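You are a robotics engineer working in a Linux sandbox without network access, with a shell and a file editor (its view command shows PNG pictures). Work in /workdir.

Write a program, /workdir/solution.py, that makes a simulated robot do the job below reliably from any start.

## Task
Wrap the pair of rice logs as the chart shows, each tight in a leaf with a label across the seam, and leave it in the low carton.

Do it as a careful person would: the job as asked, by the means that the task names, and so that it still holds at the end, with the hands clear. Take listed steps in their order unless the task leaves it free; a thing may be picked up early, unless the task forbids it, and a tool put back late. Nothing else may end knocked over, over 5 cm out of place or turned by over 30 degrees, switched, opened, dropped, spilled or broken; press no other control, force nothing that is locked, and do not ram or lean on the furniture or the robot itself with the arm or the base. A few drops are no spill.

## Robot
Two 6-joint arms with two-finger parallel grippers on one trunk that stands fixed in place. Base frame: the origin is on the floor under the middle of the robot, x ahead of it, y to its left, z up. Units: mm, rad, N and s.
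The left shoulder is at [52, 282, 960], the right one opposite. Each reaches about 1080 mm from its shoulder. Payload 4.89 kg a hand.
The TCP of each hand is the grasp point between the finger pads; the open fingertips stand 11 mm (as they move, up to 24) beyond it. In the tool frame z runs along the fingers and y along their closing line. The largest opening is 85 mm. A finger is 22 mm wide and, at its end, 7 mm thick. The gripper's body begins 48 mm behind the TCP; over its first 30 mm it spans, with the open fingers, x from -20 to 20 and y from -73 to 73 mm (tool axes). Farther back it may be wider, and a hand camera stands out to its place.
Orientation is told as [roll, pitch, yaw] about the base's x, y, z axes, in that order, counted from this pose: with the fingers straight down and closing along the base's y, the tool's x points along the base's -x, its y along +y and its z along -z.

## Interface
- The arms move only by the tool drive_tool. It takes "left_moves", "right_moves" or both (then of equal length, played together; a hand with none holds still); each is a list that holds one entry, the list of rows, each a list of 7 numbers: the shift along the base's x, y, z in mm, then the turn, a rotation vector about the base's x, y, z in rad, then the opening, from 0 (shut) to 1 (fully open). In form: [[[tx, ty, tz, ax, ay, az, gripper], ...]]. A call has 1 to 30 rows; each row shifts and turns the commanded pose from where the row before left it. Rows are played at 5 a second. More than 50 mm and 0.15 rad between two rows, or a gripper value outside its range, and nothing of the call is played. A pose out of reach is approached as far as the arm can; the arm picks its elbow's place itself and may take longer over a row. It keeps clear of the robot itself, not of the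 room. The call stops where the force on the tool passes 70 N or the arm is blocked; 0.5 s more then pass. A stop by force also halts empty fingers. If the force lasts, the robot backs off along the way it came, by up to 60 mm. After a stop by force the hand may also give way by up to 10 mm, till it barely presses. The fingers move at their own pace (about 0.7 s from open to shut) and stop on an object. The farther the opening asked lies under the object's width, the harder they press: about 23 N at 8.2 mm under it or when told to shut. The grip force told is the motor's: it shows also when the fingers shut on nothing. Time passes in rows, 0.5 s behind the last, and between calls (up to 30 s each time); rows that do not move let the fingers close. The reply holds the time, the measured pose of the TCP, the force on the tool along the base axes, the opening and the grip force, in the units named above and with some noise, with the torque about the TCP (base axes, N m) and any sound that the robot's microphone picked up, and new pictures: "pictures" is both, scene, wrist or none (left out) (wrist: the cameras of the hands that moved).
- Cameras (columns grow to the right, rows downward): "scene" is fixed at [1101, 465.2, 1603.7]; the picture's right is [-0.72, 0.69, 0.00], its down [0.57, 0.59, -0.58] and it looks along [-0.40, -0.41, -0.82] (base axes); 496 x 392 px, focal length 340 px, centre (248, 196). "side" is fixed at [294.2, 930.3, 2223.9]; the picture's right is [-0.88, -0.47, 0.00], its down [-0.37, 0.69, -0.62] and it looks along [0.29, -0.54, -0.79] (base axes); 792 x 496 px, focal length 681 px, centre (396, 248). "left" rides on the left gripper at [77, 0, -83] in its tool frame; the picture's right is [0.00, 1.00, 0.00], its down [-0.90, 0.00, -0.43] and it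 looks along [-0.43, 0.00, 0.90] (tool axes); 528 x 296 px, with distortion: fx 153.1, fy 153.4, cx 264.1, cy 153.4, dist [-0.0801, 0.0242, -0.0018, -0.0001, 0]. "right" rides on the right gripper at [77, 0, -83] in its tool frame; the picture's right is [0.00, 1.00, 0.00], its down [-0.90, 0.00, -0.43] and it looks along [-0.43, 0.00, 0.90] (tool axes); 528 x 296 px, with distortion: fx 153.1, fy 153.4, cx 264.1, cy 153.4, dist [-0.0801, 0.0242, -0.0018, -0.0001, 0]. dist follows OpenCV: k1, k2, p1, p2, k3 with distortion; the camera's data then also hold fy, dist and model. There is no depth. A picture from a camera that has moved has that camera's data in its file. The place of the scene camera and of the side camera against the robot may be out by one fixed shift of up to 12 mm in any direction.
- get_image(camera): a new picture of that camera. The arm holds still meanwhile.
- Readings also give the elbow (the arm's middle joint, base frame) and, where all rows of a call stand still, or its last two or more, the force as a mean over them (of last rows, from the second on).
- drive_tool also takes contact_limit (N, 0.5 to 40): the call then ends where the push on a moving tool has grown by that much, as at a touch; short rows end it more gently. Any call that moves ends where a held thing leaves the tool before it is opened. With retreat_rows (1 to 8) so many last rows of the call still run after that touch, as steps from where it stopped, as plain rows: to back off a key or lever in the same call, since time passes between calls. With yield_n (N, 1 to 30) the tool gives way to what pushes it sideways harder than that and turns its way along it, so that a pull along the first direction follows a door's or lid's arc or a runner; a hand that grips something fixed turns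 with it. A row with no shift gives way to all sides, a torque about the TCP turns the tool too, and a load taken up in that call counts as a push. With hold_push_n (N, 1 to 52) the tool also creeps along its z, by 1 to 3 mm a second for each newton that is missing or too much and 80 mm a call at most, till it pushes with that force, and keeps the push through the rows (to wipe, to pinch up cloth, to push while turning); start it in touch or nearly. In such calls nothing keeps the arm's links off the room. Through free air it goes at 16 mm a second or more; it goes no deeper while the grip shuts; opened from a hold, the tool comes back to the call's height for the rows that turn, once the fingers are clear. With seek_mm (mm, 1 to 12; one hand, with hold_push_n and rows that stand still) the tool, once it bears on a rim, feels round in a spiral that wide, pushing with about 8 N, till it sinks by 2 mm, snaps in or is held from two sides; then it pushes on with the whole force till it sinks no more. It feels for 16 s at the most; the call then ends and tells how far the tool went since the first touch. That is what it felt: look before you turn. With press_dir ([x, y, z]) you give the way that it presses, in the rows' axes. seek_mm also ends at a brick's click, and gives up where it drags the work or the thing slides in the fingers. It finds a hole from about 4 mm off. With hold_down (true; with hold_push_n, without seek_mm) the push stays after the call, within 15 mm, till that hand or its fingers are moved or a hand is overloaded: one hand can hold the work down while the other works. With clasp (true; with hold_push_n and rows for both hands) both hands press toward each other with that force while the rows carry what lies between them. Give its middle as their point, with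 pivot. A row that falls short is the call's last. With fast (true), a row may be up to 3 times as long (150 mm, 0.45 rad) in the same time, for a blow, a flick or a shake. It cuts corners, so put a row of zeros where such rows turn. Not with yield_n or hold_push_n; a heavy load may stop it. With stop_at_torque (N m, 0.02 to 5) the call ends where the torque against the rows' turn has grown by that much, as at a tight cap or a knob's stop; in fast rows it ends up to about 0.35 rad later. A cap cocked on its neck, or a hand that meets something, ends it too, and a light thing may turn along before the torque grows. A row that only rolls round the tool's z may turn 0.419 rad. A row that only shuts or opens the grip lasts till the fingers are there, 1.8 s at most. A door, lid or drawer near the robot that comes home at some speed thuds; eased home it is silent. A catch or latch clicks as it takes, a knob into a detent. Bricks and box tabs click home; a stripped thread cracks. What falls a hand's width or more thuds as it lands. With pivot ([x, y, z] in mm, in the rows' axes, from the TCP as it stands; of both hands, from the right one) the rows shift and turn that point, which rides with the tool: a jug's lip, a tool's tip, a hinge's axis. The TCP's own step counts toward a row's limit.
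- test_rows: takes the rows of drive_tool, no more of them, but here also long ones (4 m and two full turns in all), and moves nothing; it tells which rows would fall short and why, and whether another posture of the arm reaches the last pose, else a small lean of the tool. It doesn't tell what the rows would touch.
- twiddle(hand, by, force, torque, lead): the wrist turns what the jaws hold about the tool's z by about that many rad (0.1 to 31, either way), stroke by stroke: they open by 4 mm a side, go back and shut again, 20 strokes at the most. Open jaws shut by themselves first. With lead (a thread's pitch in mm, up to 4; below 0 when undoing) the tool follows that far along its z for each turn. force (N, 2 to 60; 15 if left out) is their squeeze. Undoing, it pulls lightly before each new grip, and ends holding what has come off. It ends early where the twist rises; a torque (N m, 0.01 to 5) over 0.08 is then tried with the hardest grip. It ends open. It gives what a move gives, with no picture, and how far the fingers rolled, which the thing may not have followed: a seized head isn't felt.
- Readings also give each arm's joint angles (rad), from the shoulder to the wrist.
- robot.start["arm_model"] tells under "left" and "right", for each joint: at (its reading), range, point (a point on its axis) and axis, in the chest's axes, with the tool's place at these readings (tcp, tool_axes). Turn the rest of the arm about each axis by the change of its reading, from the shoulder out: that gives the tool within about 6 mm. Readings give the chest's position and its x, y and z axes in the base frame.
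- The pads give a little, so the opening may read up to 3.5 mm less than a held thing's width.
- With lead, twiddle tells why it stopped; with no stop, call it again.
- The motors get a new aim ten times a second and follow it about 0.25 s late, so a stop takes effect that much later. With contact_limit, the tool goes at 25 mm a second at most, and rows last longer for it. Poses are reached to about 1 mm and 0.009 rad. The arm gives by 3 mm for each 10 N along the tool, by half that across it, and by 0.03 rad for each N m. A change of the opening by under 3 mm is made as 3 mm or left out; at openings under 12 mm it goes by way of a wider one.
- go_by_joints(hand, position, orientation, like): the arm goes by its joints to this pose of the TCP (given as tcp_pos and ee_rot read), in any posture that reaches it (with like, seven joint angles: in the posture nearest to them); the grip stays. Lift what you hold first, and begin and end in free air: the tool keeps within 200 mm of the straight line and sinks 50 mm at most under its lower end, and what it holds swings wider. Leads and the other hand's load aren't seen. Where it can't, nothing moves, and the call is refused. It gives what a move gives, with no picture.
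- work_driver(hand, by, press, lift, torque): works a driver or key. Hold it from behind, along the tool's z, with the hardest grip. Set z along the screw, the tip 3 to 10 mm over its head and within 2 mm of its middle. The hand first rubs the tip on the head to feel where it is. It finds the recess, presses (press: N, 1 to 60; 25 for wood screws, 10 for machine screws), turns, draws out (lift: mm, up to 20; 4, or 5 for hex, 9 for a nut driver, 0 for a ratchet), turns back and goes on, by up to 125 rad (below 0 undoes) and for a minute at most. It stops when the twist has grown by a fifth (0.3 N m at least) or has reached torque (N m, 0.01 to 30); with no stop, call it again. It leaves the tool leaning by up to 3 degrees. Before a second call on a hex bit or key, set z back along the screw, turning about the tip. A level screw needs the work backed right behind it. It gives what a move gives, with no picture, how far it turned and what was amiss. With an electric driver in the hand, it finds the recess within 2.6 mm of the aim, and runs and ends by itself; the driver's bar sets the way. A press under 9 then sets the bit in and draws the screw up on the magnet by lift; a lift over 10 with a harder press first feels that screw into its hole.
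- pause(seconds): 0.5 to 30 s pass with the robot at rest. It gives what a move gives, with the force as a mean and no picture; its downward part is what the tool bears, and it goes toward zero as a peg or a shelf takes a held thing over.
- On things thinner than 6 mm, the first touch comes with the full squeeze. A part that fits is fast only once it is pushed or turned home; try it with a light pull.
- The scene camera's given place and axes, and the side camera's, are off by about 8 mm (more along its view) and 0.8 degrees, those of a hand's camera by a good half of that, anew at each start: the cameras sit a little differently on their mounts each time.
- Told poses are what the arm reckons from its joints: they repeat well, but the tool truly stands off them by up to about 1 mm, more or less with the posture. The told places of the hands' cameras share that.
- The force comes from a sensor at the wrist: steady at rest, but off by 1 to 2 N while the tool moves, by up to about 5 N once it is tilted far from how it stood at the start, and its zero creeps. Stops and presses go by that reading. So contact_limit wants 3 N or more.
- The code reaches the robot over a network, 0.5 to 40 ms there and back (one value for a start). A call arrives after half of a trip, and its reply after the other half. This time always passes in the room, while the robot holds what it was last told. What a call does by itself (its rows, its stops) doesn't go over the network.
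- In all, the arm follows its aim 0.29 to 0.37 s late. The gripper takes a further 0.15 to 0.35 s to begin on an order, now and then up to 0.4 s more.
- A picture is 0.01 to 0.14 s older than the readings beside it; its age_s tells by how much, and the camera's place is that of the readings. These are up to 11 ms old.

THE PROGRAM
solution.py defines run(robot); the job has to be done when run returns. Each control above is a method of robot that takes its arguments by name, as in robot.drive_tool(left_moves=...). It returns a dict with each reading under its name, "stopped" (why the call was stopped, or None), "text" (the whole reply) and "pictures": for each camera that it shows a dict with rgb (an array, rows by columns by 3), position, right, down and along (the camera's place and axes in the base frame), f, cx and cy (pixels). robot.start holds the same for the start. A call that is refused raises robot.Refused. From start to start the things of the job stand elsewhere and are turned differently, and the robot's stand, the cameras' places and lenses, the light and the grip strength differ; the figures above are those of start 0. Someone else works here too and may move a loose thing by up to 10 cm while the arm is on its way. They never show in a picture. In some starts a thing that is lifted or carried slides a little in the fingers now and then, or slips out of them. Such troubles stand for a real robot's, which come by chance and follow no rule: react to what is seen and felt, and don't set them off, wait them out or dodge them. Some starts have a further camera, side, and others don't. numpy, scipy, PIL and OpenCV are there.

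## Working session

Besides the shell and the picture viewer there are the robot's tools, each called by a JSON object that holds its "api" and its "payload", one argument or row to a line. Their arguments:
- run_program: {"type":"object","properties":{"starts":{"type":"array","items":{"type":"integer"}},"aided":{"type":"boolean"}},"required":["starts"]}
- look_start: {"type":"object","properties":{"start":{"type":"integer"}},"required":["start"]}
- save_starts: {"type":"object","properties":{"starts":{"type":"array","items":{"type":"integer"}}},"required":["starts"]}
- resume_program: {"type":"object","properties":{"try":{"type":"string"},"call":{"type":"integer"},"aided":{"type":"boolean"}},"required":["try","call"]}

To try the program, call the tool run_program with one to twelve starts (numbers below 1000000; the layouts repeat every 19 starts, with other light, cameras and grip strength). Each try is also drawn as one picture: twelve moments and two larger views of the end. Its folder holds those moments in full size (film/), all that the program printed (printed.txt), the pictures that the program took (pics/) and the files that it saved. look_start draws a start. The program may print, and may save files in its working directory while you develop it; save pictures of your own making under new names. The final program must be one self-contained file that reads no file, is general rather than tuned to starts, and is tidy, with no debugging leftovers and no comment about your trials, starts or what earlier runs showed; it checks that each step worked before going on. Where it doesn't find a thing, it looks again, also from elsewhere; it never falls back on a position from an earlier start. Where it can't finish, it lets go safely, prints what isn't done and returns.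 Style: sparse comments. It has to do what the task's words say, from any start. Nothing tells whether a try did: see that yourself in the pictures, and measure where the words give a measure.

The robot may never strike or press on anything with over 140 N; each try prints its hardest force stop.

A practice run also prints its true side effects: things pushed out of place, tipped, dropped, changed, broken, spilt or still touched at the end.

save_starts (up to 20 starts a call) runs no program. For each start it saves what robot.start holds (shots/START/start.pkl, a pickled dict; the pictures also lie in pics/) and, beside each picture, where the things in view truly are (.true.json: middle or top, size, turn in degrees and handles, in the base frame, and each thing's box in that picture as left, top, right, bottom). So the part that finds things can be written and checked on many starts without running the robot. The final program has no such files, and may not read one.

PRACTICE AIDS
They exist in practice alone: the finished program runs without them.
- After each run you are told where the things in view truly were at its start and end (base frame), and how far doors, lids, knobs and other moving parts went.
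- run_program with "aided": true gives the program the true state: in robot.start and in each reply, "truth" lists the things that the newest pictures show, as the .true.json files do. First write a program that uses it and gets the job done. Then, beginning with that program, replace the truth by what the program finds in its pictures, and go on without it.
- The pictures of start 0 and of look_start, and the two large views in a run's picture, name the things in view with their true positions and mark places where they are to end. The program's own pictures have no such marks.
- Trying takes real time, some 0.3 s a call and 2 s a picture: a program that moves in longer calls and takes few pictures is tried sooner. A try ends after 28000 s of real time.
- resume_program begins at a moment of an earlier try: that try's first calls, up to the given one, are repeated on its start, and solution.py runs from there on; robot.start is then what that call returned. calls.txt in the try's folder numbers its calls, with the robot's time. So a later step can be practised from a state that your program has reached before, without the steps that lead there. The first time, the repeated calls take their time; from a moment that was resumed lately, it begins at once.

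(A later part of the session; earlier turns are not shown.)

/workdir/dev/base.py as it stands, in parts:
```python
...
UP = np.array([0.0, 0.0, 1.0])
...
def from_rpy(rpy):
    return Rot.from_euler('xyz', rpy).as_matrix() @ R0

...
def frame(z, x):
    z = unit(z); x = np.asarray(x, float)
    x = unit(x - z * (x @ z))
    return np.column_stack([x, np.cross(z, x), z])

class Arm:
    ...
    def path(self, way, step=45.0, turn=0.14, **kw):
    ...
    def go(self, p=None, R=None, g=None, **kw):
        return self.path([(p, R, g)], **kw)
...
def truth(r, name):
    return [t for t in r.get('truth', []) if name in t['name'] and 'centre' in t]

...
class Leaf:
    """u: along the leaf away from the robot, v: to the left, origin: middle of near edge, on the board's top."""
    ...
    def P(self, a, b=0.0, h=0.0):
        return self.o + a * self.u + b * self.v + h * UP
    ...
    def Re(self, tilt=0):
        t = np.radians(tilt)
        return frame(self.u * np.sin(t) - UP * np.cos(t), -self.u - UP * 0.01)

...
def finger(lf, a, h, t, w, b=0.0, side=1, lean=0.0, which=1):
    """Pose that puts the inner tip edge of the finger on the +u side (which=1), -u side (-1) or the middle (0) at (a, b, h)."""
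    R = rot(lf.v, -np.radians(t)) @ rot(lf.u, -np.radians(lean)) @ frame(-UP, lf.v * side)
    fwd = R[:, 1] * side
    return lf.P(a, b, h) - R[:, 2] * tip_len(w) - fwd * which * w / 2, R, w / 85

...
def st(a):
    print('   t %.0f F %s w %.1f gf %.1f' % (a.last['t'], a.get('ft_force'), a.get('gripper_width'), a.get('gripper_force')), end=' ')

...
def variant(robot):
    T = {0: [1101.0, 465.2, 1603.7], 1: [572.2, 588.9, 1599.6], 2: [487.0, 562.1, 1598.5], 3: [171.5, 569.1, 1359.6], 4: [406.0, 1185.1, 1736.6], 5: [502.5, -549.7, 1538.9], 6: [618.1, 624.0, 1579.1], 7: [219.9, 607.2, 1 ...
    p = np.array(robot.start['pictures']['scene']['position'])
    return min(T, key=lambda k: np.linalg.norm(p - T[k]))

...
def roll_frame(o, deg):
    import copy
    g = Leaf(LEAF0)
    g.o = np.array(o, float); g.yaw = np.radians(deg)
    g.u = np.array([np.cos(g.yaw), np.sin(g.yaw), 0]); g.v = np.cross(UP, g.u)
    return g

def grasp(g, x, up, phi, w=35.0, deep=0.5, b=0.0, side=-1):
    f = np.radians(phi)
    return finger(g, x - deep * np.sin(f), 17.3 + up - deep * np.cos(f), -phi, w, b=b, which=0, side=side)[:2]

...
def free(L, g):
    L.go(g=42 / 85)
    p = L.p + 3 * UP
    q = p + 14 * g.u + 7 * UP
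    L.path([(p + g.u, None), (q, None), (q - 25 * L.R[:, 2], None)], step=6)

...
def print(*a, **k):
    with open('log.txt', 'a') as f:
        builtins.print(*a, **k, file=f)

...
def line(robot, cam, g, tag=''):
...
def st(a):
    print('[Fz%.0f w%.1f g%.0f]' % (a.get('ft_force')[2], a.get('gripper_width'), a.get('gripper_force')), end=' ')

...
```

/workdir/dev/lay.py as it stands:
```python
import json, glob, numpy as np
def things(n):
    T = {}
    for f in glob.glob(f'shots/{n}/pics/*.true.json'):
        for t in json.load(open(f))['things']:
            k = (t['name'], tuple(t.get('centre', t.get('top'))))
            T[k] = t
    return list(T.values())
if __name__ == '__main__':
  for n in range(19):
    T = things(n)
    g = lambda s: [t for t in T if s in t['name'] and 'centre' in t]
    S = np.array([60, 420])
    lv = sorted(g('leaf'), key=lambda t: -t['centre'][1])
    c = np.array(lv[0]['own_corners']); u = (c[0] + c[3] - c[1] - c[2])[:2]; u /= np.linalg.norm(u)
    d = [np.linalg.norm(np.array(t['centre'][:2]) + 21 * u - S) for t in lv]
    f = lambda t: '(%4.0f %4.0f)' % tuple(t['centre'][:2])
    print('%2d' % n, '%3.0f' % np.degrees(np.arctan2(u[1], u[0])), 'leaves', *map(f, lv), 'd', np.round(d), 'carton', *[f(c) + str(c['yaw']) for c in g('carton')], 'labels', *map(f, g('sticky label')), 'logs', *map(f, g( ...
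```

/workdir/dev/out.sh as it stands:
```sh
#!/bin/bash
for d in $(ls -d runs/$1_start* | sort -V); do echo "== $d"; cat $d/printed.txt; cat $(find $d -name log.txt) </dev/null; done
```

{"api": "run_program", "payload": {
  "starts": [0,19,38,76,95,114],
  "aided": true
}}

```text
start 0: the program ran to its end; ended at 84 s after 45 calls; force stops 0; side effects: wr leaf is still touched; picture: runs/016_start0/film.png
truly, at the start (base frame, mm): low carton top [732.0, -216.0, 744.0], turned -65.0 degrees; long banana leaf middle [794.0, 118.0, 765.0], its own corners [[879.0, 146.0, 765.0], [714.0, 159.0, 765.0], [709.0, 89.0, 765.0], [874.0, 77.0, 765.0]], 100% lying open; long banana leaf middle [785.0, -2.0, 765.0], its own corners [[870.0, 27.0, 765.0], [705.0, 39.0, 765.0], [700.0, -30.0, 765.0], [865.0, -43.0, 765.0]], 100% lying open; sticky rice log middle [785.0, 368.0, 760.0], turned 2.0 degrees; sticky rice log middle [855.0, 371.0, 760.0], turned 2.0 degrees; sticky label middle [892.0, -253.0, 834.0], its own corners [[871.0, -263.0, 858.0], [896.0, -276.0, 858.0], [913.0, -243.0, 809.0], [888.0, -230.0, 809.0]], 73% lying open; sticky label middle [941.0, -277.0, 834.0], its own corners [[920.0, -288.0, 858.0], [945.0, -300.0, 858.0], [961.0, -267.0, 809.0], [936.0, -254.0, 809.0]], 70% lying open; small blue tray middle [820.0, 370.0, 745.0], turned -88.0 degrees; wrapping board middle [817.0, 56.0, 752.0], turned -94.0 degrees; low carton middle [732.0, -216.0, 760.0], turned -65.0 degrees; wrapping chart middle [1075.0, 243.0, 873.0], turned -90.0 degrees
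truly, at the end (base frame, mm): low carton top [732.0, -216.0, 744.0], turned -65.0 degrees; long banana leaf middle [801.0, 120.0, 767.0], its own corners [[888.0, 138.0, 765.0], [727.0, 169.0, 766.0], [716.0, 100.0, 772.0], [872.0, 69.0, 765.0]], 100% lying open; long banana leaf middle [785.0, -5.0, 781.0], its own corners [[806.0, -75.0, 765.0], [814.0, -10.0, 828.0], [748.0, 12.0, 824.0], [737.0, -60.0, 765.0]], 64% lying open; sticky rice log middle [818.0, 118.0, 782.0], turned -16.0 degrees; sticky rice log middle [785.0, 8.0, 783.0], turned -106.0 degrees; sticky label middle [892.0, -253.0, 834.0], its own corners [[871.0, -263.0, 858.0], [896.0, -276.0, 858.0], [913.0, -243.0, 809.0], [888.0, -230.0, 809.0]], 73% lying open; sticky label middle [941.0, -277.0, 834.0], its own corners [[920.0, -288.0, 858.0], [945.0, -300.0, 858.0], [961.0, -267.0, 809.0], [936.0, -254.0, 809.0]], 70% lying open; wrapping board middle [817.0, 56.0, 752.0], turned -94.0 degrees; low carton middle [732.0, -216.0, 760.0], turned -65.0 degrees; label holder middle [947.0, -204.0, 791.0], turned -27.0 degrees; wrapping chart middle [1075.0, 243.0, 873.0], turned -90.0 degrees; small blue tray middle [820.0, 370.0, 745.0], turned -88.0 degrees

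start 19: the program ran to its end; ended at 86 s after 45 calls; force stops 0; side effects: none; picture: runs/016_start19/film.png
truly, at the start (base frame, mm): low carton top [732.0, -216.0, 744.0], turned -65.0 degrees; long banana leaf middle [794.0, 118.0, 765.0], its own corners [[879.0, 146.0, 765.0], [714.0, 159.0, 765.0], [709.0, 89.0, 765.0], [874.0, 77.0, 765.0]], 100% lying open; long banana leaf middle [785.0, -2.0, 765.0], its own corners [[870.0, 27.0, 765.0], [705.0, 39.0, 765.0], [700.0, -30.0, 765.0], [865.0, -43.0, 765.0]], 100% lying open; sticky rice log middle [785.0, 368.0, 760.0], turned 2.0 degrees; sticky rice log middle [855.0, 371.0, 760.0], turned 2.0 degrees; sticky label middle [892.0, -253.0, 834.0], its own corners [[871.0, -263.0, 858.0], [896.0, -276.0, 858.0], [913.0, -243.0, 809.0], [888.0, -230.0, 809.0]], 73% lying open; sticky label middle [941.0, -277.0, 834.0], its own corners [[920.0, -288.0, 858.0], [945.0, -300.0, 858.0], [961.0, -267.0, 809.0], [936.0, -254.0, 809.0]], 70% lying open; low carton middle [732.0, -216.0, 760.0], turned -65.0 degrees; small blue tray middle [820.0, 370.0, 745.0], turned -88.0 degrees; wrapping board middle [817.0, 56.0, 752.0], turned -94.0 degrees; label holder middle [947.0, -204.0, 791.0], turned -27.0 degrees
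truly, at the end (base frame, mm): low carton top [732.0, -216.0, 744.0], turned -65.0 degrees; long banana leaf middle [795.0, 130.0, 781.0], its own corners [[822.0, 79.0, 765.0], [824.0, 94.0, 811.0], [755.0, 107.0, 811.0], [753.0, 90.0, 765.0]], 53% lying open; long banana leaf middle [793.0, 19.0, 781.0], its own corners [[817.0, -34.0, 765.0], [818.0, -18.0, 809.0], [751.0, 1.0, 809.0], [749.0, -19.0, 765.0]], 53% lying open; sticky rice log middle [790.0, 129.0, 782.0], turned -110.0 degrees; sticky rice log middle [791.0, 24.0, 782.0], turned -105.0 degrees; sticky label middle [892.0, -253.0, 834.0], its own corners [[871.0, -263.0, 858.0], [896.0, -276.0, 858.0], [913.0, -243.0, 809.0], [888.0, -230.0, 809.0]], 73% lying open; sticky label middle [941.0, -277.0, 834.0], its own corners [[920.0, -288.0, 858.0], [945.0, -300.0, 858.0], [961.0, -267.0, 809.0], [936.0, -254.0, 809.0]], 70% lying open; wrapping board middle [817.0, 56.0, 752.0], turned -94.0 degrees; low carton middle [732.0, -216.0, 760.0], turned -65.0 degrees; label holder middle [947.0, -204.0, 791.0], turned -27.0 degrees; wrapping chart middle [1075.0, 243.0, 873.0], turned -90.0 degrees; small blue tray middle [820.0, 369.0, 745.0], turned -88.0 degrees

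start 38: the program ran to its end; ended at 83 s after 45 calls; force stops 0; side effects: wr leaf is still touched; picture: runs/016_start38/film.png
truly, at the start (base frame, mm): low carton top [732.0, -216.0, 744.0], turned -65.0 degrees; long banana leaf middle [794.0, 118.0, 765.0], its own corners [[879.0, 146.0, 765.0], [714.0, 159.0, 765.0], [709.0, 89.0, 765.0], [874.0, 77.0, 765.0]], 100% lying open; long banana leaf middle [785.0, -2.0, 765.0], its own corners [[870.0, 27.0, 765.0], [705.0, 39.0, 765.0], [700.0, -30.0, 765.0], [865.0, -43.0, 765.0]], 100% lying open; sticky rice log middle [785.0, 368.0, 760.0], turned 2.0 degrees; sticky rice log middle [855.0, 371.0, 760.0], turned 2.0 degrees; sticky label middle [892.0, -253.0, 834.0], its own corners [[871.0, -263.0, 858.0], [896.0, -276.0, 858.0], [913.0, -243.0, 809.0], [888.0, -230.0, 809.0]], 73% lying open; sticky label middle [941.0, -277.0, 834.0], its own corners [[920.0, -288.0, 858.0], [945.0, -300.0, 858.0], [961.0, -267.0, 809.0], [936.0, -254.0, 809.0]], 70% lying open; small blue tray middle [820.0, 370.0, 745.0], turned -88.0 degrees; low carton middle [732.0, -216.0, 760.0], turned -65.0 degrees; wrapping board middle [817.0, 56.0, 752.0], turned -94.0 degrees
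truly, at the end (base frame, mm): low carton top [732.0, -216.0, 744.0], turned -65.0 degrees; long banana leaf middle [818.0, 218.0, 755.0], its own corners [[832.0, 136.0, 765.0], [859.0, 236.0, 740.0], [791.0, 254.0, 741.0], [764.0, 155.0, 765.0]], 84% lying open; long banana leaf middle [785.0, -1.0, 785.0], its own corners [[813.0, -62.0, 765.0], [809.0, -21.0, 830.0], [743.0, 2.0, 828.0], [744.0, -52.0, 766.0]], 57% lying open; sticky rice log middle [801.0, 170.0, 782.0], turned -105.0 degrees; sticky rice log middle [788.0, 5.0, 782.0], turned -104.0 degrees; sticky label middle [892.0, -253.0, 834.0], its own corners [[871.0, -263.0, 858.0], [896.0, -276.0, 858.0], [913.0, -243.0, 809.0], [888.0, -230.0, 809.0]], 73% lying open; sticky label middle [941.0, -277.0, 834.0], its own corners [[920.0, -288.0, 858.0], [945.0, -300.0, 858.0], [961.0, -267.0, 809.0], [936.0, -254.0, 809.0]], 70% lying open; wrapping board middle [817.0, 56.0, 752.0], turned -94.0 degrees; low carton middle [732.0, -216.0, 760.0], turned -65.0 degrees; label holder middle [947.0, -204.0, 791.0], turned -27.0 degrees; wrapping chart middle [1075.0, 243.0, 873.0], turned -90.0 degrees; small blue tray middle [820.0, 370.0, 745.0], turned -88.0 degrees

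start 76: the program ran to its end; ended at 84 s after 45 calls; force stops 0; side effects: none; picture: runs/016_start76/film.png
truly, at the start (base frame, mm): low carton top [732.0, -216.0, 744.0], turned -65.0 degrees; long banana leaf middle [794.0, 118.0, 765.0], its own corners [[879.0, 146.0, 765.0], [714.0, 159.0, 765.0], [709.0, 89.0, 765.0], [874.0, 77.0, 765.0]], 100% lying open; long banana leaf middle [785.0, -2.0, 765.0], its own corners [[870.0, 27.0, 765.0], [705.0, 39.0, 765.0], [700.0, -30.0, 765.0], [865.0, -43.0, 765.0]], 100% lying open; sticky rice log middle [785.0, 368.0, 760.0], turned 2.0 degrees; sticky rice log middle [855.0, 371.0, 760.0], turned 2.0 degrees; sticky label middle [892.0, -253.0, 834.0], its own corners [[871.0, -263.0, 858.0], [896.0, -276.0, 858.0], [913.0, -243.0, 809.0], [888.0, -230.0, 809.0]], 73% lying open; sticky label middle [941.0, -277.0, 834.0], its own corners [[920.0, -288.0, 858.0], [945.0, -300.0, 858.0], [961.0, -267.0, 809.0], [936.0, -254.0, 809.0]], 70% lying open; low carton middle [732.0, -216.0, 760.0], turned -65.0 degrees; label holder middle [947.0, -204.0, 791.0], turned -27.0 degrees; wrapping board middle [817.0, 56.0, 752.0], turned -94.0 degrees
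truly, at the end (base frame, mm): low carton top [732.0, -216.0, 744.0], turned -65.0 degrees; long banana leaf middle [804.0, 127.0, 769.0], its own corners [[857.0, 107.0, 765.0], [852.0, 119.0, 766.0], [794.0, 80.0, 767.0], [798.0, 71.0, 765.0]], 56% lying open; long banana leaf middle [740.0, 18.0, 764.0], its own corners [[827.0, 16.0, 765.0], [686.0, 81.0, 740.0], [659.0, 16.0, 740.0], [797.0, -47.0, 765.0]], 98% lying open; sticky rice log middle [857.0, 37.0, 781.0], turned 131.0 degrees; sticky rice log middle [820.0, -29.0, 781.0], turned -33.0 degrees; sticky label middle [892.0, -253.0, 834.0], its own corners [[871.0, -263.0, 858.0], [896.0, -276.0, 858.0], [913.0, -243.0, 809.0], [888.0, -230.0, 809.0]], 73% lying open; sticky label middle [941.0, -277.0, 834.0], its own corners [[920.0, -288.0, 858.0], [945.0, -300.0, 858.0], [961.0, -267.0, 809.0], [936.0, -254.0, 809.0]], 70% lying open; wrapping board middle [817.0, 56.0, 752.0], turned -94.0 degrees; low carton middle [732.0, -216.0, 760.0], turned -65.0 degrees; label holder middle [947.0, -204.0, 791.0], turned -27.0 degrees; wrapping chart middle [1075.0, 243.0, 873.0], turned -90.0 degrees; small blue tray middle [820.0, 369.0, 745.0], turned -88.0 degrees

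start 95: the program ran to its end; ended at 97 s after 46 calls; force stops 0; side effects: none; picture: runs/016_start95/film.png
truly, at the start (base frame, mm): low carton top [732.0, -216.0, 744.0], turned -65.0 degrees; long banana leaf middle [794.0, 118.0, 765.0], its own corners [[879.0, 146.0, 765.0], [714.0, 159.0, 765.0], [709.0, 89.0, 765.0], [874.0, 77.0, 765.0]], 100% lying open; long banana leaf middle [785.0, -2.0, 765.0], its own corners [[870.0, 27.0, 765.0], [705.0, 39.0, 765.0], [700.0, -30.0, 765.0], [865.0, -43.0, 765.0]], 100% lying open; sticky rice log middle [785.0, 368.0, 760.0], turned 2.0 degrees; sticky rice log middle [855.0, 371.0, 760.0], turned 2.0 degrees; sticky label middle [892.0, -253.0, 834.0], its own corners [[871.0, -263.0, 858.0], [896.0, -276.0, 858.0], [913.0, -243.0, 809.0], [888.0, -230.0, 809.0]], 73% lying open; sticky label middle [941.0, -277.0, 834.0], its own corners [[920.0, -288.0, 858.0], [945.0, -300.0, 858.0], [961.0, -267.0, 809.0], [936.0, -254.0, 809.0]], 70% lying open; low carton middle [732.0, -216.0, 760.0], turned -65.0 degrees
truly, at the end (base frame, mm): low carton top [732.0, -222.0, 744.0], turned -67.0 degrees; long banana leaf middle [804.0, 154.0, 772.0], its own corners [[820.0, 70.0, 765.0], [857.0, 219.0, 783.0], [790.0, 239.0, 781.0], [752.0, 85.0, 765.0]], 98% lying open; long banana leaf middle [788.0, -15.0, 771.0], its own corners [[813.0, -62.0, 765.0], [814.0, -59.0, 766.0], [746.0, -44.0, 767.0], [745.0, -45.0, 765.0]], 52% lying open; sticky rice log middle [801.0, 144.0, 782.0], turned -108.0 degrees; sticky rice log middle [834.0, -120.0, 756.0], turned -121.0 degrees; sticky label middle [892.0, -253.0, 834.0], its own corners [[871.0, -263.0, 858.0], [896.0, -276.0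, 858.0], [913.0, -243.0, 809.0], [888.0, -230.0, 809.0]], 73% lying open; sticky label middle [941.0, -277.0, 834.0], its own corners [[920.0, -288.0, 858.0], [945.0, -300.0, 858.0], [961.0, -267.0, 809.0], [936.0, -254.0, 809.0]], 70% lying open; wrapping board middle [817.0, 56.0, 752.0], turned -94.0 degrees; low carton middle [732.0, -222.0, 760.0], turned -67.0 degrees; label holder middle [947.0, -204.0, 791.0], turned -27.0 degrees; wrapping chart middle [1075.0, 243.0, 873.0], turned -90.0 degrees; small blue tray middle [820.0, 370.0, 745.0], turned -88.0 degrees

start 114: the program ran to its end; ended at 93 s after 45 calls; force stops 0; side effects: none; picture: runs/016_start114/film.png
truly, at the start (base frame, mm): low carton top [732.0, -216.0, 744.0], turned -65.0 degrees; long banana leaf middle [794.0, 118.0, 765.0], its own corners [[879.0, 146.0, 765.0], [714.0, 159.0, 765.0], [709.0, 89.0, 765.0], [874.0, 77.0, 765.0]], 100% lying open; long banana leaf middle [785.0, -2.0, 765.0], its own corners [[870.0, 27.0, 765.0], [705.0, 39.0, 765.0], [700.0, -30.0, 765.0], [865.0, -43.0, 765.0]], 100% lying open; sticky rice log middle [785.0, 368.0, 760.0], turned 2.0 degrees; sticky rice log middle [855.0, 371.0, 760.0], turned 2.0 degrees; sticky label middle [892.0, -253.0, 834.0], its own corners [[871.0, -263.0, 858.0], [896.0, -276.0, 858.0], [913.0, -243.0, 809.0], [888.0, -230.0, 809.0]], 73% lying open; sticky label middle [941.0, -277.0, 834.0], its own corners [[920.0, -288.0, 858.0], [945.0, -300.0, 858.0], [961.0, -267.0, 809.0], [936.0, -254.0, 809.0]], 70% lying open; low carton middle [732.0, -216.0, 760.0], turned -65.0 degrees; wrapping board middle [817.0, 56.0, 752.0], turned -94.0 degrees; label holder middle [947.0,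 -204.0, 791.0], turned -27.0 degrees; small blue tray middle [820.0, 370.0, 745.0], turned -88.0 degrees
truly, at the end (base frame, mm): low carton top [732.0, -216.0, 744.0], turned -65.0 degrees; long banana leaf middle [798.0, 140.0, 782.0], its own corners [[819.0, 86.0, 765.0], [819.0, 101.0, 811.0], [754.0, 124.0, 811.0], [752.0, 107.0, 765.0]], 50% lying open; long banana leaf middle [788.0, 10.0, 778.0], its own corners [[821.0, -31.0, 765.0], [818.0, 15.0, 766.0], [749.0, 28.0, 765.0], [752.0, -18.0, 766.0]], 41% lying open; sticky rice log middle [799.0, 150.0, 782.0], turned -126.0 degrees; sticky rice log middle [787.0, 15.0, 783.0], turned -65.0 degrees; sticky label middle [892.0, -253.0, 834.0], its own corners [[871.0, -263.0, 858.0], [896.0, -276.0, 858.0], [913.0, -243.0, 809.0], [888.0, -230.0, 809.0]], 73% lying open; sticky label middle [941.0, -277.0, 834.0], its own corners [[920.0, -288.0, 858.0], [945.0, -300.0, 858.0], [961.0, -267.0, 809.0], [936.0, -254.0, 809.0]], 70% lying open; wrapping board middle [817.0, 56.0, 752.0], turned -94.0 degrees; low carton middle [732.0, -216.0, 760.0], turned -65.0 degrees; label holder middle [947.0, -204.0, 791.0], turned -27.0 degrees; wrapping chart middle [1075.0, 243.0, 873.0], turned -90.0 degrees; small blue tray middle [820.0, 369.0, 745.0], turned -88.0 degrees
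```

```bash
cd /workdir; dev/out.sh 016
```

```text
== runs/016_start0
full grip 17.3
s 98 t 45
[Fz1 w56.1 g4] [Fz-0 w56.1 g4] [Fz2 w34.3 g5] gripped   in(28/28 h24 b1) out(70/71 h0 b1) top 38 log(4 1 h17) box 34
STOP left stopped in row 5 (left hand): the held thing left the tool; the commanded pose is now the measured one
air       in(-3/66 h-2 b-61) out(-31/37 h0 b92) top 13 log(14 28 h17) box 33
swung     in(-3/66 h-2 b-61) out(-31/37 h0 b92) top 13 log(14 30 h17) box 34
[Fz-2 w32.7 g0] drawn     in(-15/55 h2 b-69) out(-24/46 h0 b93) top 11 log(13 30 h17) box 33
free      in(-13/56 h4 b-68) out(-25/46 h0 b93) top 10 log(13 30 h17) box 33
s 98 t 41
[Fz1 w56.1 g4] [Fz1 w56.1 g4] [Fz1 w35.3 g7] gripped   in(26/26 h22 b-1) out(71/71 h0 b-1) top 36 log(4 -1 h17) box 33
air       in(106/107 h93 b-1) out(85/91 h18 b9) top 123 log(86 1 h104) box 49
STOP left stopped in row 16 (left hand): the held thing left the tool; the commanded pose is now the measured one
swung     in(21/40 h52 b14) out(64/72 h0 b12) top 54 log(16 2 h17) box 34
[Fz3 w39.6 g0] drawn     in(2/0 h50 b1) out(64/72 h0 b12) top 52 log(-13 1 h18) box 43
free      in(-0/-4 h61 b-2) out(65/68 h0 b7) top 63 log(-10 0 h18) box 44
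== runs/016_start19
full grip 21.6
s 104 t 45
[Fz1 w56.0 g6] [Fz1 w56.0 g5] [Fz3 w34.8 g6] gripped   in(33/34 h22 b0) out(65/64 h0 b-1) top 36 log(3 0 h17) box 34
air       in(105/107 h85 b-2) out(76/81 h24 b5) top 123 log(85 0 h104) box 50
STOP left stopped in row 18 (left hand): the held thing left the tool; the commanded pose is now the measured one
swung     in(38/44 h33 b7) out(50/57 h0 b9) top 35 log(20 2 h17) box 46
[Fz4 w37.2 g0] drawn     in(-10/6 h34 b12) out(49/57 h0 b9) top 37 log(-5 2 h18) box 37
SHORT left [793.9 142.3 799.8] [794.2 139.1 803.1]
free      in(32/40 h26 b9) out(49/57 h0 b9) top 36 log(9 -0 h17) box 46
s 104 t 41
[Fz1 w56.5 g4] [Fz0 w56.0 g4] [Fz1 w35.2 g9] gripped   in(30/30 h16 b0) out(66/65 h0 b-1) top 35 log(2 -0 h17) box 34
air       in(106/109 h86 b-0) out(85/90 h24 b8) top 124 log(87 1 h105) box 49
swung     in(-5/-3 h2 b1) out(26/26 h0 b5) top 49 log(-0 2 h28) box 42
SHORT left [783.7   3.8 798.7] [ 7.840e+02 -2.000e-01  8.016e+02]
[Fz6 w34.5 g7] drawn     in(-25/-20 h0 b-1) out(22/26 h0 b7) top 38 log(-19 2 h18) box 43
SHORT left [783.7   3.8 798.7] [ 7.839e+02 -2.000e-01  8.020e+02]
free      in(7/6 h44 b4) out(22/26 h0 b7) top 44 log(-27 2 h17) box 46
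== runs/016_start38
full grip 16.3
s 110 t 45
[Fz1 w56.0 g5] [Fz0 w56.0 g4] [Fz-1 w34.8 g8] gripped   in(41/42 h4 b1) out(55/56 h0 b0) top 37 log(2 -1 h17) box 34
air       in(107/110 h68 b-2) out(55/57 h38 b3) top 124 log(85 0 h106) box 49
swung     in(29/29 h0 b-0) out(2/3 h0 b4) top 51 log(-0 1 h31) box 35
[Fz4 w34.0 g7] drawn     in(11/14 h4 b-1) out(-8/-9 h0 b3) top 37 log(-22 -0 h18) box 37
free      in(-113/-112 h-24 b4) out(-8/-9 h0 b3) top 1 log(-33 -0 h17) box 46
s 110 t 41
[Fz1 w56.0 g5] [Fz1 w56.0 g5] [Fz4 w35.2 g10] gripped   in(33/34 h14 b-1) out(56/56 h0 b-1) top 36 log(3 0 h17) box 34
air       in(107/110 h81 b-1) out(92/91 h32 b8) top 123 log(87 1 h103) box 49
STOP left stopped in row 16 (left hand): the held thing left the tool; the commanded pose is now the measured one
swung     in(37/34 h58 b2) out(50/59 h0 b11) top 59 log(2 4 h17) box 46
STOP left stopped in row 3 (left hand): the held thing left the tool; the commanded pose is now the measured one
[Fz2 w34.0 g3] drawn     in(22/17 h37 b-3) out(50/59 h0 b11) top 38 log(-13 4 h18) box 46
free      in(12/7 h64 b-4) out(50/59 h0 b11) top 65 log(-8 4 h17) box 46
== runs/016_start76
full grip 23.3
s 98 t 41
[Fz0 w56.0 g6] [Fz1 w56.0 g6] [Fz1 w34.8 g7] gripped   in(28/27 h22 b1) out(72/71 h0 b-2) top 36 log(5 -0 h17) box 33
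STOP left stopped in row 8 (left hand): the held thing left the tool; the commanded pose is now the measured one
air       in(10/66 h2 b41) out(19/74 h0 b50) top 15 log(80 88 h17) box 47
swung     in(11/67 h2 b41) out(19/74 h0 b50) top 15 log(81 89 h17) box 47
[Fz0 w32.5 g0] drawn     in(-3/52 h2 b42) out(13/63 h0 b46) top 9 log(81 89 h17) box 47
free      in(3/56 h2 b39) out(13/63 h0 b46) top 13 log(81 89 h17) box 47
s 98 t 45
[Fz1 w56.4 g5] [Fz1 w56.4 g4] [Fz4 w34.8 g8] gripped   in(33/30 h26 b-2) out(67/70 h0 b1) top 36 log(4 -2 h17) box 34
STOP left stopped in row 6 (left hand): the held thing left the tool; the commanded pose is now the measured one
air       in(-56/14 h-20 b-121) out(-28/40 h0 b32) top 6 log(17 44 h16) box 33
SHORT left [777.2 -20.4 811.5] [777.3 -21.2 825.3]
swung     in(-55/15 h-25 b-119) out(-28/40 h0 b32) top 8 log(17 44 h16) box 33
SHORT left [779.  -13.6 799.8] [779.  -14.8 813.7]
SHORT left [783.4   2.8 799.8] [782.6   1.1 812.9]
[Fz0 w32.0 g0] drawn     in(-55/15 h-25 b-119) out(-28/40 h0 b32) top 8 log(17 44 h16) box 33
SHORT left [783.4   2.8 799.8] [783.6   1.3 813. ]
SHORT left [775.2 -27.8 827.5] [775.2 -29.  840.8]
free      in(-55/15 h-25 b-119) out(-28/40 h0 b32) top 8 log(17 44 h16) box 33
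== runs/016_start95
full grip 29.6
s 104 t 41
[Fz1 w56.6 g5] [Fz0 w56.6 g4] [Fz0 w34.7 g7] gripped   in(29/30 h18 b1) out(64/63 h0 b-1) top 36 log(4 0 h17) box 33
air       in(105/108 h88 b-1) out(87/93 h27 b8) top 123 log(86 0 h105) box 47
STOP left stopped in row 16 (left hand): the held thing left the tool; the commanded pose is now the measured one
swung     in(44/46 h41 b7) out(58/62 h0 b9) top 42 log(15 5 h17) box 33
[Fz2 w37.1 g0] drawn     in(-2/-0 h35 b8) out(58/62 h0 b9) top 37 log(-10 6 h18) box 46
free      in(3/-1 h62 b1) out(58/62 h0 b9) top 64 log(-8 6 h17) box 46
s 104 t 45
[Fz1 w56.6 g4] [Fz1 w56.6 g4] [Fz3 w34.7 g8] gripped   in(31/33 h17 b-0) out(64/65 h0 b0) top 36 log(3 -0 h17) box 34
air       in(108/110 h84 b-2) out(74/78 h24 b7) top 123 log(85 -0 h104) box 50
STOP left stopped in row 5 (left hand): the held thing left the tool; the commanded pose is now the measured one
swung     in(74/77 h2 b13) out(79/79 h0 b9) top 19 log(101 81 h-8) box 47
[Fz-2 w32.8 g0] drawn     in(50/51 h2 b9) out(50/52 h0 b10) top 8 log(101 81 h-9) box 47
free      in(47/50 h2 b11) out(50/52 h0 b10) top 17 log(101 81 h-9) box 47
== runs/016_start114
full grip 10.4
s 110 t 45
[Fz0 w55.2 g8] [Fz1 w55.2 g8] [Fz2 w34.8 g12] gripped   in(36/35 h16 b-0) out(58/59 h0 b-0) top 36 log(2 -1 h17) box 34
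air       in(104/108 h80 b-2) out(85/84 h31 b4) top 123 log(85 -1 h103) box 51
STOP left stopped in row 13 (left hand): the held thing left the tool; the commanded pose is now the measured one
swung     in(45/39 h45 b0) out(44/41 h0 b3) top 46 log(19 3 h17) box 46
[Fz6 w38.4 g0] drawn     in(-0/-6 h37 b1) out(43/41 h0 b4) top 38 log(-8 3 h18) box 40
free      in(30/23 h45 b0) out(43/40 h0 b4) top 45 log(-13 3 h17) box 33
s 110 t 41
[Fz0 w55.2 g7] [Fz2 w55.2 g8] [Fz1 w34.8 g13] gripped   in(34/31 h15 b-6) out(55/58 h0 b3) top 36 log(3 -2 h17) box 34
air       in(110/113 h84 b-6) out(90/94 h34 b10) top 122 log(88 -1 h104) box 47
swung     in(-0/-2 h2 b-5) out(19/25 h0 b10) top 51 log(2 0 h29) box 34
SHORT left [779.3 -12.6 798.7] [779.5 -15.8 801.3]
SHORT left [783.7   3.8 798.7] [783.1  -1.2 801.1]
[Fz6 w33.5 g12] drawn     in(-25/-20 h0 b-5) out(18/24 h0 b10) top 37 log(-18 0 h17) box 37
SHORT left [783.7   3.8 798.7] [783.1  -1.4 801.4]
free      in(-25/-20 h0 b-5) out(18/24 h0 b10) top 37 log(-17 0 h18) box 33
```

```bash
cd /workdir; cat >> dev/base.py <<'E'

def place(L, xy, lf, s):
    R = from_rpy([0, 0, np.radians(2)])
    L.path([(L.p + 40 * UP, None), ([*xy, 870], R, 70/85), ([*xy, 790], R), ([*xy, 769], R), (None, None)])
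    L.go(g=54 / 85); st(L)
    L.path([([*xy, 800], R), ([*xy, 830], R), (lf.P(s + 1, 0, 60), lf.Re()), (lf.P(s + 1, 0, 35), None), (lf.P(s + 1, 0, 28), None), (lf.P(s + 1, 0, 25.5), None)]); st(L)
    L.go(g=70/85)
    L.go(lf.P(s, 0, 100), step=30)

def watch_side(Rr, lf, a):
    z = lf.v * np.sin(0.75) - UP * np.cos(0.75)
    Ro = frame(z, -lf.v)
    Rr.path([(lf.P(70, -150, 150), Ro), (lf.P(a, -85, 62), Ro)])

def watch_near(Rr, lf):
    z = lf.u * np.sin(0.8) - UP * np.cos(0.8)
    Ro = frame(z, -lf.u)
    Rr.path([(lf.P(-40, -100, 120), Ro), (lf.P(-20, -25, 62), Ro)])
E
cat > dev/e15.py <<'E'
def run(robot):
    k = variant(robot)
    s = {0: 110, 1: 116, 2: 122, 4: 110, 5: 116, 6: 122}[k]
    t, deep = ((38, 3), (30, 2))[k // 3 > 0]
    print('s', s, 't', t, 'deep', deep)
    L, Rr = Arm(robot, 'left'), Arm(robot, 'right')
    lf = Leaf(max(truth(robot.start, 'leaf'), key=lambda t: t['centre'][1]))
    place(L, (785, 368), lf, s)
    watch_side(Rr, lf, 80)
    g = roll_frame(lf.P(s), np.degrees(lf.yaw))
    f = lambda *a: finger(lf, *a, side=1)
    L.path([f(-30, 40, 45, 0)])
    L.path([f(-15, -12, 45, 0), f(3, -13, 45, 0), f(12, 3, 45, 0), f(28, 24, 40, 0), f(s - 55, 38, 30, 0)], step=12)
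    L.go(g=41/85)
    L.path([f(s - 10, 40, 28, 41)], step=6)
    line(robot, 'right', g, 'over')
    L.path([f(s + 1, 39, t - 3, 41), f(s + 9, 37, t, 41), grasp(g, 0, 0, -t, 41, -1, side=1)], step=6, turn=0.08)
    line(robot, 'right', g, 'tilted')
    L.path([grasp(g, 0, 0, -t * i / 4, 41, deep * min(1, (4 - i) / 2.5), side=1) for i in (3, 2, 1, 0)], step=6, turn=0.08)
    line(robot, 'right', g, 'upright')
    L.go(g=33 / 85); st(L)
    line(robot, 'right', g, 'gripped')
    g = roll_frame(lf.P(75, -12), np.degrees(lf.yaw) + 90)
    G = lambda *a: grasp(g, *a, deep=deep, side=1)
    Rr.go(Rr.p - 60 * lf.v + 30 * UP)
    L.path([(L.p + 30 * UP + 10 * lf.u, None), (L.p + 90 * UP + 10 * lf.u, None)], step=15)
    L.path([G(85, 90, 0)], turn=0.149)
    watch_near(Rr, lf)
    line(robot, 'left', g, 'air')
    L.path([G(*w) for w in ((85, 72, 0), (62, 66, 0), (44, 58, 0), (27, 44, 3), (15, 30, 15))], step=8, turn=0.1)
    line(robot, 'right', g, 'laid')
    L.path([G(*w) for w in ((6, 20, 35), (0, 15, 52))], step=8, turn=0.1)
    line(robot, 'right', g, 'swung')
    low = 36 + (3 - deep) * 2.3
    L.path([G(-2, 8, 50), G(-4, 3.5, 45), G(-6, -0.3, low)], step=2)
    line(robot, 'right', g, 'down')
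    L.path([G(-22, -0.3, low)], step=3); st(L)
    line(robot, 'right', g, 'drawn')
    L.path([G(-22 + 0.3 * (p - low), 0.27 * (p - low), p) for p in (42, 46, 50)], turn=0.06); st(L)
    line(robot, 'right', g, 'pivoted')
    free(L, g)
    line(robot, 'right', g, 'free')
E
cat dev/base.py dev/e15.py > solution.py; python3 dev/dry.py 0; rm -f log.txt
```

```text
(no output)
```

{"api": "run_program", "payload": {
  "starts": [0,19,38,76,95,114],
  "aided": true
}}

```text
start 0: the program ran to its end; ended at 54 s after 35 calls; force stops 0; side effects: none; picture: runs/017_start0/film.png
truly, at the start (base frame, mm): low carton top [732.0, -216.0, 744.0], turned -65.0 degrees; long banana leaf middle [794.0, 118.0, 765.0], its own corners [[879.0, 146.0, 765.0], [714.0, 159.0, 765.0], [709.0, 89.0, 765.0], [874.0, 77.0, 765.0]], 100% lying open; long banana leaf middle [785.0, -2.0, 765.0], its own corners [[870.0, 27.0, 765.0], [705.0, 39.0, 765.0], [700.0, -30.0, 765.0], [865.0, -43.0, 765.0]], 100% lying open; sticky rice log middle [785.0, 368.0, 760.0], turned 2.0 degrees; sticky rice log middle [855.0, 371.0, 760.0], turned 2.0 degrees; sticky label middle [892.0, -253.0, 834.0], its own corners [[871.0, -263.0, 858.0], [896.0, -276.0, 858.0], [913.0, -243.0, 809.0], [888.0, -230.0, 809.0]], 73% lying open; sticky label middle [941.0, -277.0, 834.0], its own corners [[920.0, -288.0, 858.0], [945.0, -300.0, 858.0], [961.0, -267.0, 809.0], [936.0, -254.0, 809.0]], 70% lying open; small blue tray middle [820.0, 370.0, 745.0], turned -88.0 degrees; wrapping board middle [817.0, 56.0, 752.0], turned -94.0 degrees; low carton middle [732.0, -216.0, 760.0], turned -65.0 degrees; wrapping chart middle [1075.0, 243.0, 873.0], turned -90.0 degrees
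truly, at the end (base frame, mm): low carton top [732.0, -216.0, 744.0], turned -65.0 degrees; long banana leaf middle [786.0, 85.0, 783.0], its own corners [[755.0, 132.0, 765.0], [753.0, 117.0, 819.0], [823.0, 113.0, 817.0], [824.0, 127.0, 765.0]], 50% lying open; long banana leaf middle [785.0, -2.0, 765.0], its own corners [[870.0, 27.0, 765.0], [705.0, 39.0, 765.0], [700.0, -30.0, 765.0], [865.0, -43.0, 765.0]], 100% lying open; sticky rice log middle [784.0, 76.0, 782.0], turned 86.0 degrees; sticky rice log middle [855.0, 371.0, 760.0], turned 2.0 degrees; sticky label middle [892.0, -253.0, 834.0], its own corners [[871.0, -263.0, 858.0], [896.0, -276.0, 858.0], [913.0, -243.0, 809.0], [888.0, -230.0, 809.0]], 73% lying open; sticky label middle [941.0, -277.0, 834.0], its own corners [[920.0, -288.0, 858.0], [945.0, -300.0, 858.0], [961.0, -267.0, 809.0], [936.0, -254.0, 809.0]], 70% lying open; wrapping board middle [817.0, 56.0, 752.0], turned -94.0 degrees; small blue tray middle [820.0, 370.0, 745.0], turned -88.0 degrees; wrapping chart middle [1075.0, 243.0, 873.0], turned -90.0 degrees; low carton middle [732.0, -216.0, 760.0], turned -65.0 degrees; label holder middle [947.0, -204.0, 791.0], turned -27.0 degrees

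start 19: the program ran to its end; ended at 56 s after 35 calls; force stops 0; side effects: none; picture: runs/017_start19/film.png
truly, at the start (base frame, mm): low carton top [732.0, -216.0, 744.0], turned -65.0 degrees; long banana leaf middle [794.0, 118.0, 765.0], its own corners [[879.0, 146.0, 765.0], [714.0, 159.0, 765.0], [709.0, 89.0, 765.0], [874.0, 77.0, 765.0]], 100% lying open; long banana leaf middle [785.0, -2.0, 765.0], its own corners [[870.0, 27.0, 765.0], [705.0, 39.0, 765.0], [700.0, -30.0, 765.0], [865.0, -43.0, 765.0]], 100% lying open; sticky rice log middle [785.0, 368.0, 760.0], turned 2.0 degrees; sticky rice log middle [855.0, 371.0, 760.0], turned 2.0 degrees; sticky label middle [892.0, -253.0, 834.0], its own corners [[871.0, -263.0, 858.0], [896.0, -276.0, 858.0], [913.0, -243.0, 809.0], [888.0, -230.0, 809.0]], 73% lying open; sticky label middle [941.0, -277.0, 834.0], its own corners [[920.0, -288.0, 858.0], [945.0, -300.0, 858.0], [961.0, -267.0, 809.0], [936.0, -254.0, 809.0]], 70% lying open; low carton middle [732.0, -216.0, 760.0], turned -65.0 degrees; small blue tray middle [820.0, 370.0, 745.0], turned -88.0 degrees; wrapping board middle [817.0, 56.0, 752.0], turned -94.0 degrees; label holder middle [947.0, -204.0, 791.0], turned -27.0 degrees
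truly, at the end (base frame, mm): low carton top [732.0, -216.0, 744.0], turned -65.0 degrees; long banana leaf middle [811.0, 116.0, 766.0], its own corners [[896.0, 144.0, 765.0], [732.0, 159.0, 766.0], [726.0, 89.0, 765.0], [890.0, 74.0, 765.0]], 100% lying open; long banana leaf middle [785.0, -2.0, 765.0], its own corners [[870.0, 27.0, 765.0], [705.0, 39.0, 765.0], [700.0, -30.0, 765.0], [865.0, -43.0, 765.0]], 100% lying open; sticky rice log middle [816.0, 365.0, 760.0], turned -24.0 degrees; sticky rice log middle [857.0, 372.0, 760.0], turned -1.0 degrees; sticky label middle [892.0, -253.0, 834.0], its own corners [[871.0, -263.0, 858.0], [896.0, -276.0, 858.0], [913.0, -243.0, 809.0], [888.0, -230.0, 809.0]], 73% lying open; sticky label middle [941.0, -277.0, 834.0], its own corners [[920.0, -288.0, 858.0], [945.0, -300.0, 858.0], [961.0, -267.0, 809.0], [936.0, -254.0, 809.0]], 70% lying open; wrapping board middle [817.0, 56.0, 752.0], turned -94.0 degrees; small blue tray middle [820.0, 370.0, 745.0], turned -88.0 degrees; wrapping chart middle [1075.0, 243.0, 873.0], turned -90.0 degrees; low carton middle [732.0, -216.0, 760.0], turned -65.0 degrees; label holder middle [947.0, -204.0, 791.0], turned -27.0 degrees

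start 38: the program ran to its end; ended at 55 s after 35 calls; force stops 0; side effects: wr leaf is still touched; picture: runs/017_start38/film.png
truly, at the start (base frame, mm): low carton top [732.0, -216.0, 744.0], turned -65.0 degrees; long banana leaf middle [794.0, 118.0, 765.0], its own corners [[879.0, 146.0, 765.0], [714.0, 159.0, 765.0], [709.0, 89.0, 765.0], [874.0, 77.0, 765.0]], 100% lying open; long banana leaf middle [785.0, -2.0, 765.0], its own corners [[870.0, 27.0, 765.0], [705.0, 39.0, 765.0], [700.0, -30.0, 765.0], [865.0, -43.0, 765.0]], 100% lying open; sticky rice log middle [785.0, 368.0, 760.0], turned 2.0 degrees; sticky rice log middle [855.0, 371.0, 760.0], turned 2.0 degrees; sticky label middle [892.0, -253.0, 834.0], its own corners [[871.0, -263.0, 858.0], [896.0, -276.0, 858.0], [913.0, -243.0, 809.0], [888.0, -230.0, 809.0]], 73% lying open; sticky label middle [941.0, -277.0, 834.0], its own corners [[920.0, -288.0, 858.0], [945.0, -300.0, 858.0], [961.0, -267.0, 809.0], [936.0, -254.0, 809.0]], 70% lying open; small blue tray middle [820.0, 370.0, 745.0], turned -88.0 degrees; low carton middle [732.0, -216.0, 760.0], turned -65.0 degrees; wrapping board middle [817.0, 56.0, 752.0], turned -94.0 degrees
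truly, at the end (base frame, mm): low carton top [732.0, -216.0, 744.0], turned -65.0 degrees; long banana leaf middle [787.0, 84.0, 786.0], its own corners [[754.0, 131.0, 765.0], [753.0, 111.0, 830.0], [823.0, 110.0, 824.0], [824.0, 126.0, 765.0]], 48% lying open; long banana leaf middle [785.0, -2.0, 765.0], its own corners [[870.0, 27.0, 765.0], [705.0, 39.0, 765.0], [700.0, -30.0, 765.0], [865.0, -43.0, 765.0]], 100% lying open; sticky rice log middle [783.0, 78.0, 782.0], turned 86.0 degrees; sticky rice log middle [855.0, 371.0, 760.0], turned 2.0 degrees; sticky label middle [892.0, -253.0, 834.0], its own corners [[871.0, -263.0, 858.0], [896.0, -276.0, 858.0], [913.0, -243.0, 809.0], [888.0, -230.0, 809.0]], 73% lying open; sticky label middle [941.0, -277.0, 834.0], its own corners [[920.0, -288.0, 858.0], [945.0, -300.0, 858.0], [961.0, -267.0, 809.0], [936.0, -254.0, 809.0]], 70% lying open; wrapping board middle [817.0, 56.0, 752.0], turned -94.0 degrees; small blue tray middle [820.0, 370.0, 745.0], turned -88.0 degrees; wrapping chart middle [1075.0, 243.0, 873.0], turned -90.0 degrees; low carton middle [732.0, -216.0, 760.0], turned -65.0 degrees; label holder middle [947.0, -204.0, 791.0], turned -27.0 degrees

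start 76: the program ran to its end; ended at 55 s after 35 calls; force stops 0; side effects: none; picture: runs/017_start76/film.png
truly, at the start (base frame, mm): low carton top [732.0, -216.0, 744.0], turned -65.0 degrees; long banana leaf middle [794.0, 118.0, 765.0], its own corners [[879.0, 146.0, 765.0], [714.0, 159.0, 765.0], [709.0, 89.0, 765.0], [874.0, 77.0, 765.0]], 100% lying open; long banana leaf middle [785.0, -2.0, 765.0], its own corners [[870.0, 27.0, 765.0], [705.0, 39.0, 765.0], [700.0, -30.0, 765.0], [865.0, -43.0, 765.0]], 100% lying open; sticky rice log middle [785.0, 368.0, 760.0], turned 2.0 degrees; sticky rice log middle [855.0, 371.0, 760.0], turned 2.0 degrees; sticky label middle [892.0, -253.0, 834.0], its own corners [[871.0, -263.0, 858.0], [896.0, -276.0, 858.0], [913.0, -243.0, 809.0], [888.0, -230.0, 809.0]], 73% lying open; sticky label middle [941.0, -277.0, 834.0], its own corners [[920.0, -288.0, 858.0], [945.0, -300.0, 858.0], [961.0, -267.0, 809.0], [936.0, -254.0, 809.0]], 70% lying open; low carton middle [732.0, -216.0, 760.0], turned -65.0 degrees; label holder middle [947.0, -204.0, 791.0], turned -27.0 degrees; wrapping board middle [817.0, 56.0, 752.0], turned -94.0 degrees
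truly, at the end (base frame, mm): low carton top [732.0, -216.0, 744.0], turned -65.0 degrees; long banana leaf middle [804.0, 120.0, 768.0], its own corners [[886.0, 154.0, 765.0], [725.0, 158.0, 764.0], [722.0, 88.0, 764.0], [885.0, 84.0, 765.0]], 100% lying open; long banana leaf middle [785.0, -2.0, 765.0], its own corners [[870.0, 27.0, 765.0], [705.0, 39.0, 765.0], [700.0, -30.0, 765.0], [865.0, -43.0, 765.0]], 100% lying open; sticky rice log middle [813.0, 381.0, 760.0], turned 3.0 degrees; sticky rice log middle [855.0, 371.0, 760.0], turned 2.0 degrees; sticky label middle [892.0, -253.0, 834.0], its own corners [[871.0, -263.0, 858.0], [896.0, -276.0, 858.0], [913.0, -243.0, 809.0], [888.0, -230.0, 809.0]], 73% lying open; sticky label middle [941.0, -277.0, 834.0], its own corners [[920.0, -288.0, 858.0], [945.0, -300.0, 858.0], [961.0, -267.0, 809.0], [936.0, -254.0, 809.0]], 70% lying open; wrapping board middle [817.0, 56.0, 752.0], turned -94.0 degrees; small blue tray middle [820.0, 370.0, 745.0], turned -88.0 degrees; wrapping chart middle [1075.0, 243.0, 873.0], turned -90.0 degrees; low carton middle [732.0, -216.0, 760.0], turned -65.0 degrees; label holder middle [947.0, -204.0, 791.0], turned -27.0 degrees

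start 95: the program ran to its end; ended at 58 s after 35 calls; force stops 0; side effects: none; picture: runs/017_start95/film.png
truly, at the start (base frame, mm): low carton top [732.0, -216.0, 744.0], turned -65.0 degrees; long banana leaf middle [794.0, 118.0, 765.0], its own corners [[879.0, 146.0, 765.0], [714.0, 159.0, 765.0], [709.0, 89.0, 765.0], [874.0, 77.0, 765.0]], 100% lying open; long banana leaf middle [785.0, -2.0, 765.0], its own corners [[870.0, 27.0, 765.0], [705.0, 39.0, 765.0], [700.0, -30.0, 765.0], [865.0, -43.0, 765.0]], 100% lying open; sticky rice log middle [785.0, 368.0, 760.0], turned 2.0 degrees; sticky rice log middle [855.0, 371.0, 760.0], turned 2.0 degrees; sticky label middle [892.0, -253.0, 834.0], its own corners [[871.0, -263.0, 858.0], [896.0, -276.0, 858.0], [913.0, -243.0, 809.0], [888.0, -230.0, 809.0]], 73% lying open; sticky label middle [941.0, -277.0, 834.0], its own corners [[920.0, -288.0, 858.0], [945.0, -300.0, 858.0], [961.0, -267.0, 809.0], [936.0, -254.0, 809.0]], 70% lying open; low carton middle [732.0, -216.0, 760.0], turned -65.0 degrees
truly, at the end (base frame, mm): low carton top [732.0, -216.0, 744.0], turned -65.0 degrees; long banana leaf middle [787.0, 86.0, 784.0], its own corners [[757.0, 137.0, 765.0], [752.0, 110.0, 823.0], [822.0, 111.0, 820.0], [827.0, 132.0, 765.0]], 52% lying open; long banana leaf middle [785.0, -2.0, 765.0], its own corners [[870.0, 27.0, 765.0], [705.0, 39.0, 765.0], [700.0, -30.0, 765.0], [865.0, -43.0, 765.0]], 100% lying open; sticky rice log middle [785.0, 77.0, 782.0], turned 87.0 degrees; sticky rice log middle [855.0, 371.0, 760.0], turned 2.0 degrees; sticky label middle [892.0, -253.0, 834.0], its own corners [[871.0, -263.0, 858.0], [896.0, -276.0, 858.0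], [913.0, -243.0, 809.0], [888.0, -230.0, 809.0]], 73% lying open; sticky label middle [941.0, -277.0, 834.0], its own corners [[920.0, -288.0, 858.0], [945.0, -300.0, 858.0], [961.0, -267.0, 809.0], [936.0, -254.0, 809.0]], 70% lying open; wrapping board middle [817.0, 56.0, 752.0], turned -94.0 degrees; small blue tray middle [820.0, 370.0, 745.0], turned -88.0 degrees; wrapping chart middle [1075.0, 243.0, 873.0], turned -90.0 degrees; low carton middle [732.0, -216.0, 760.0], turned -65.0 degrees; label holder middle [947.0, -204.0, 791.0], turned -27.0 degrees

start 114: the program ran to its end; ended at 57 s after 35 calls; force stops 0; side effects: wr leaf is still touched; picture: runs/017_start114/film.png
truly, at the start (base frame, mm): low carton top [732.0, -216.0, 744.0], turned -65.0 degrees; long banana leaf middle [794.0, 118.0, 765.0], its own corners [[879.0, 146.0, 765.0], [714.0, 159.0, 765.0], [709.0, 89.0, 765.0], [874.0, 77.0, 765.0]], 100% lying open; long banana leaf middle [785.0, -2.0, 765.0], its own corners [[870.0, 27.0, 765.0], [705.0, 39.0, 765.0], [700.0, -30.0, 765.0], [865.0, -43.0, 765.0]], 100% lying open; sticky rice log middle [785.0, 368.0, 760.0], turned 2.0 degrees; sticky rice log middle [855.0, 371.0, 760.0], turned 2.0 degrees; sticky label middle [892.0, -253.0, 834.0], its own corners [[871.0, -263.0, 858.0], [896.0, -276.0, 858.0], [913.0, -243.0, 809.0], [888.0, -230.0, 809.0]], 73% lying open; sticky label middle [941.0, -277.0, 834.0], its own corners [[920.0, -288.0, 858.0], [945.0, -300.0, 858.0], [961.0, -267.0, 809.0], [936.0, -254.0, 809.0]], 70% lying open; low carton middle [732.0, -216.0, 760.0], turned -65.0 degrees; wrapping board middle [817.0, 56.0, 752.0], turned -94.0 degrees; label holder middle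 [947.0, -204.0, 791.0], turned -27.0 degrees; small blue tray middle [820.0, 370.0, 745.0], turned -88.0 degrees
truly, at the end (base frame, mm): low carton top [732.0, -216.0, 744.0], turned -65.0 degrees; long banana leaf middle [786.0, 86.0, 785.0], its own corners [[755.0, 136.0, 765.0], [753.0, 112.0, 828.0], [822.0, 107.0, 827.0], [825.0, 130.0, 765.0]], 49% lying open; long banana leaf middle [785.0, -2.0, 765.0], its own corners [[870.0, 27.0, 765.0], [705.0, 39.0, 765.0], [700.0, -30.0, 765.0], [865.0, -43.0, 765.0]], 100% lying open; sticky rice log middle [785.0, 77.0, 782.0], turned 85.0 degrees; sticky rice log middle [855.0, 371.0, 760.0], turned 2.0 degrees; sticky label middle [892.0, -253.0, 834.0], its own corners [[871.0, -263.0, 858.0], [896.0, -276.0, 858.0], [913.0, -243.0, 809.0], [888.0, -230.0, 809.0]], 73% lying open; sticky label middle [941.0, -277.0, 834.0], its own corners [[920.0, -288.0, 858.0], [945.0, -300.0, 858.0], [961.0, -267.0, 809.0], [936.0, -254.0, 809.0]], 70% lying open; wrapping board middle [817.0, 56.0, 752.0], turned -94.0 degrees; small blue tray middle [820.0, 370.0, 745.0], turned -88.0 degrees; wrapping chart middle [1075.0, 243.0, 873.0], turned -90.0 degrees; low carton middle [732.0, -216.0, 760.0], turned -65.0 degrees; label holder middle [947.0, -204.0, 791.0], turned -27.0 degrees
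```

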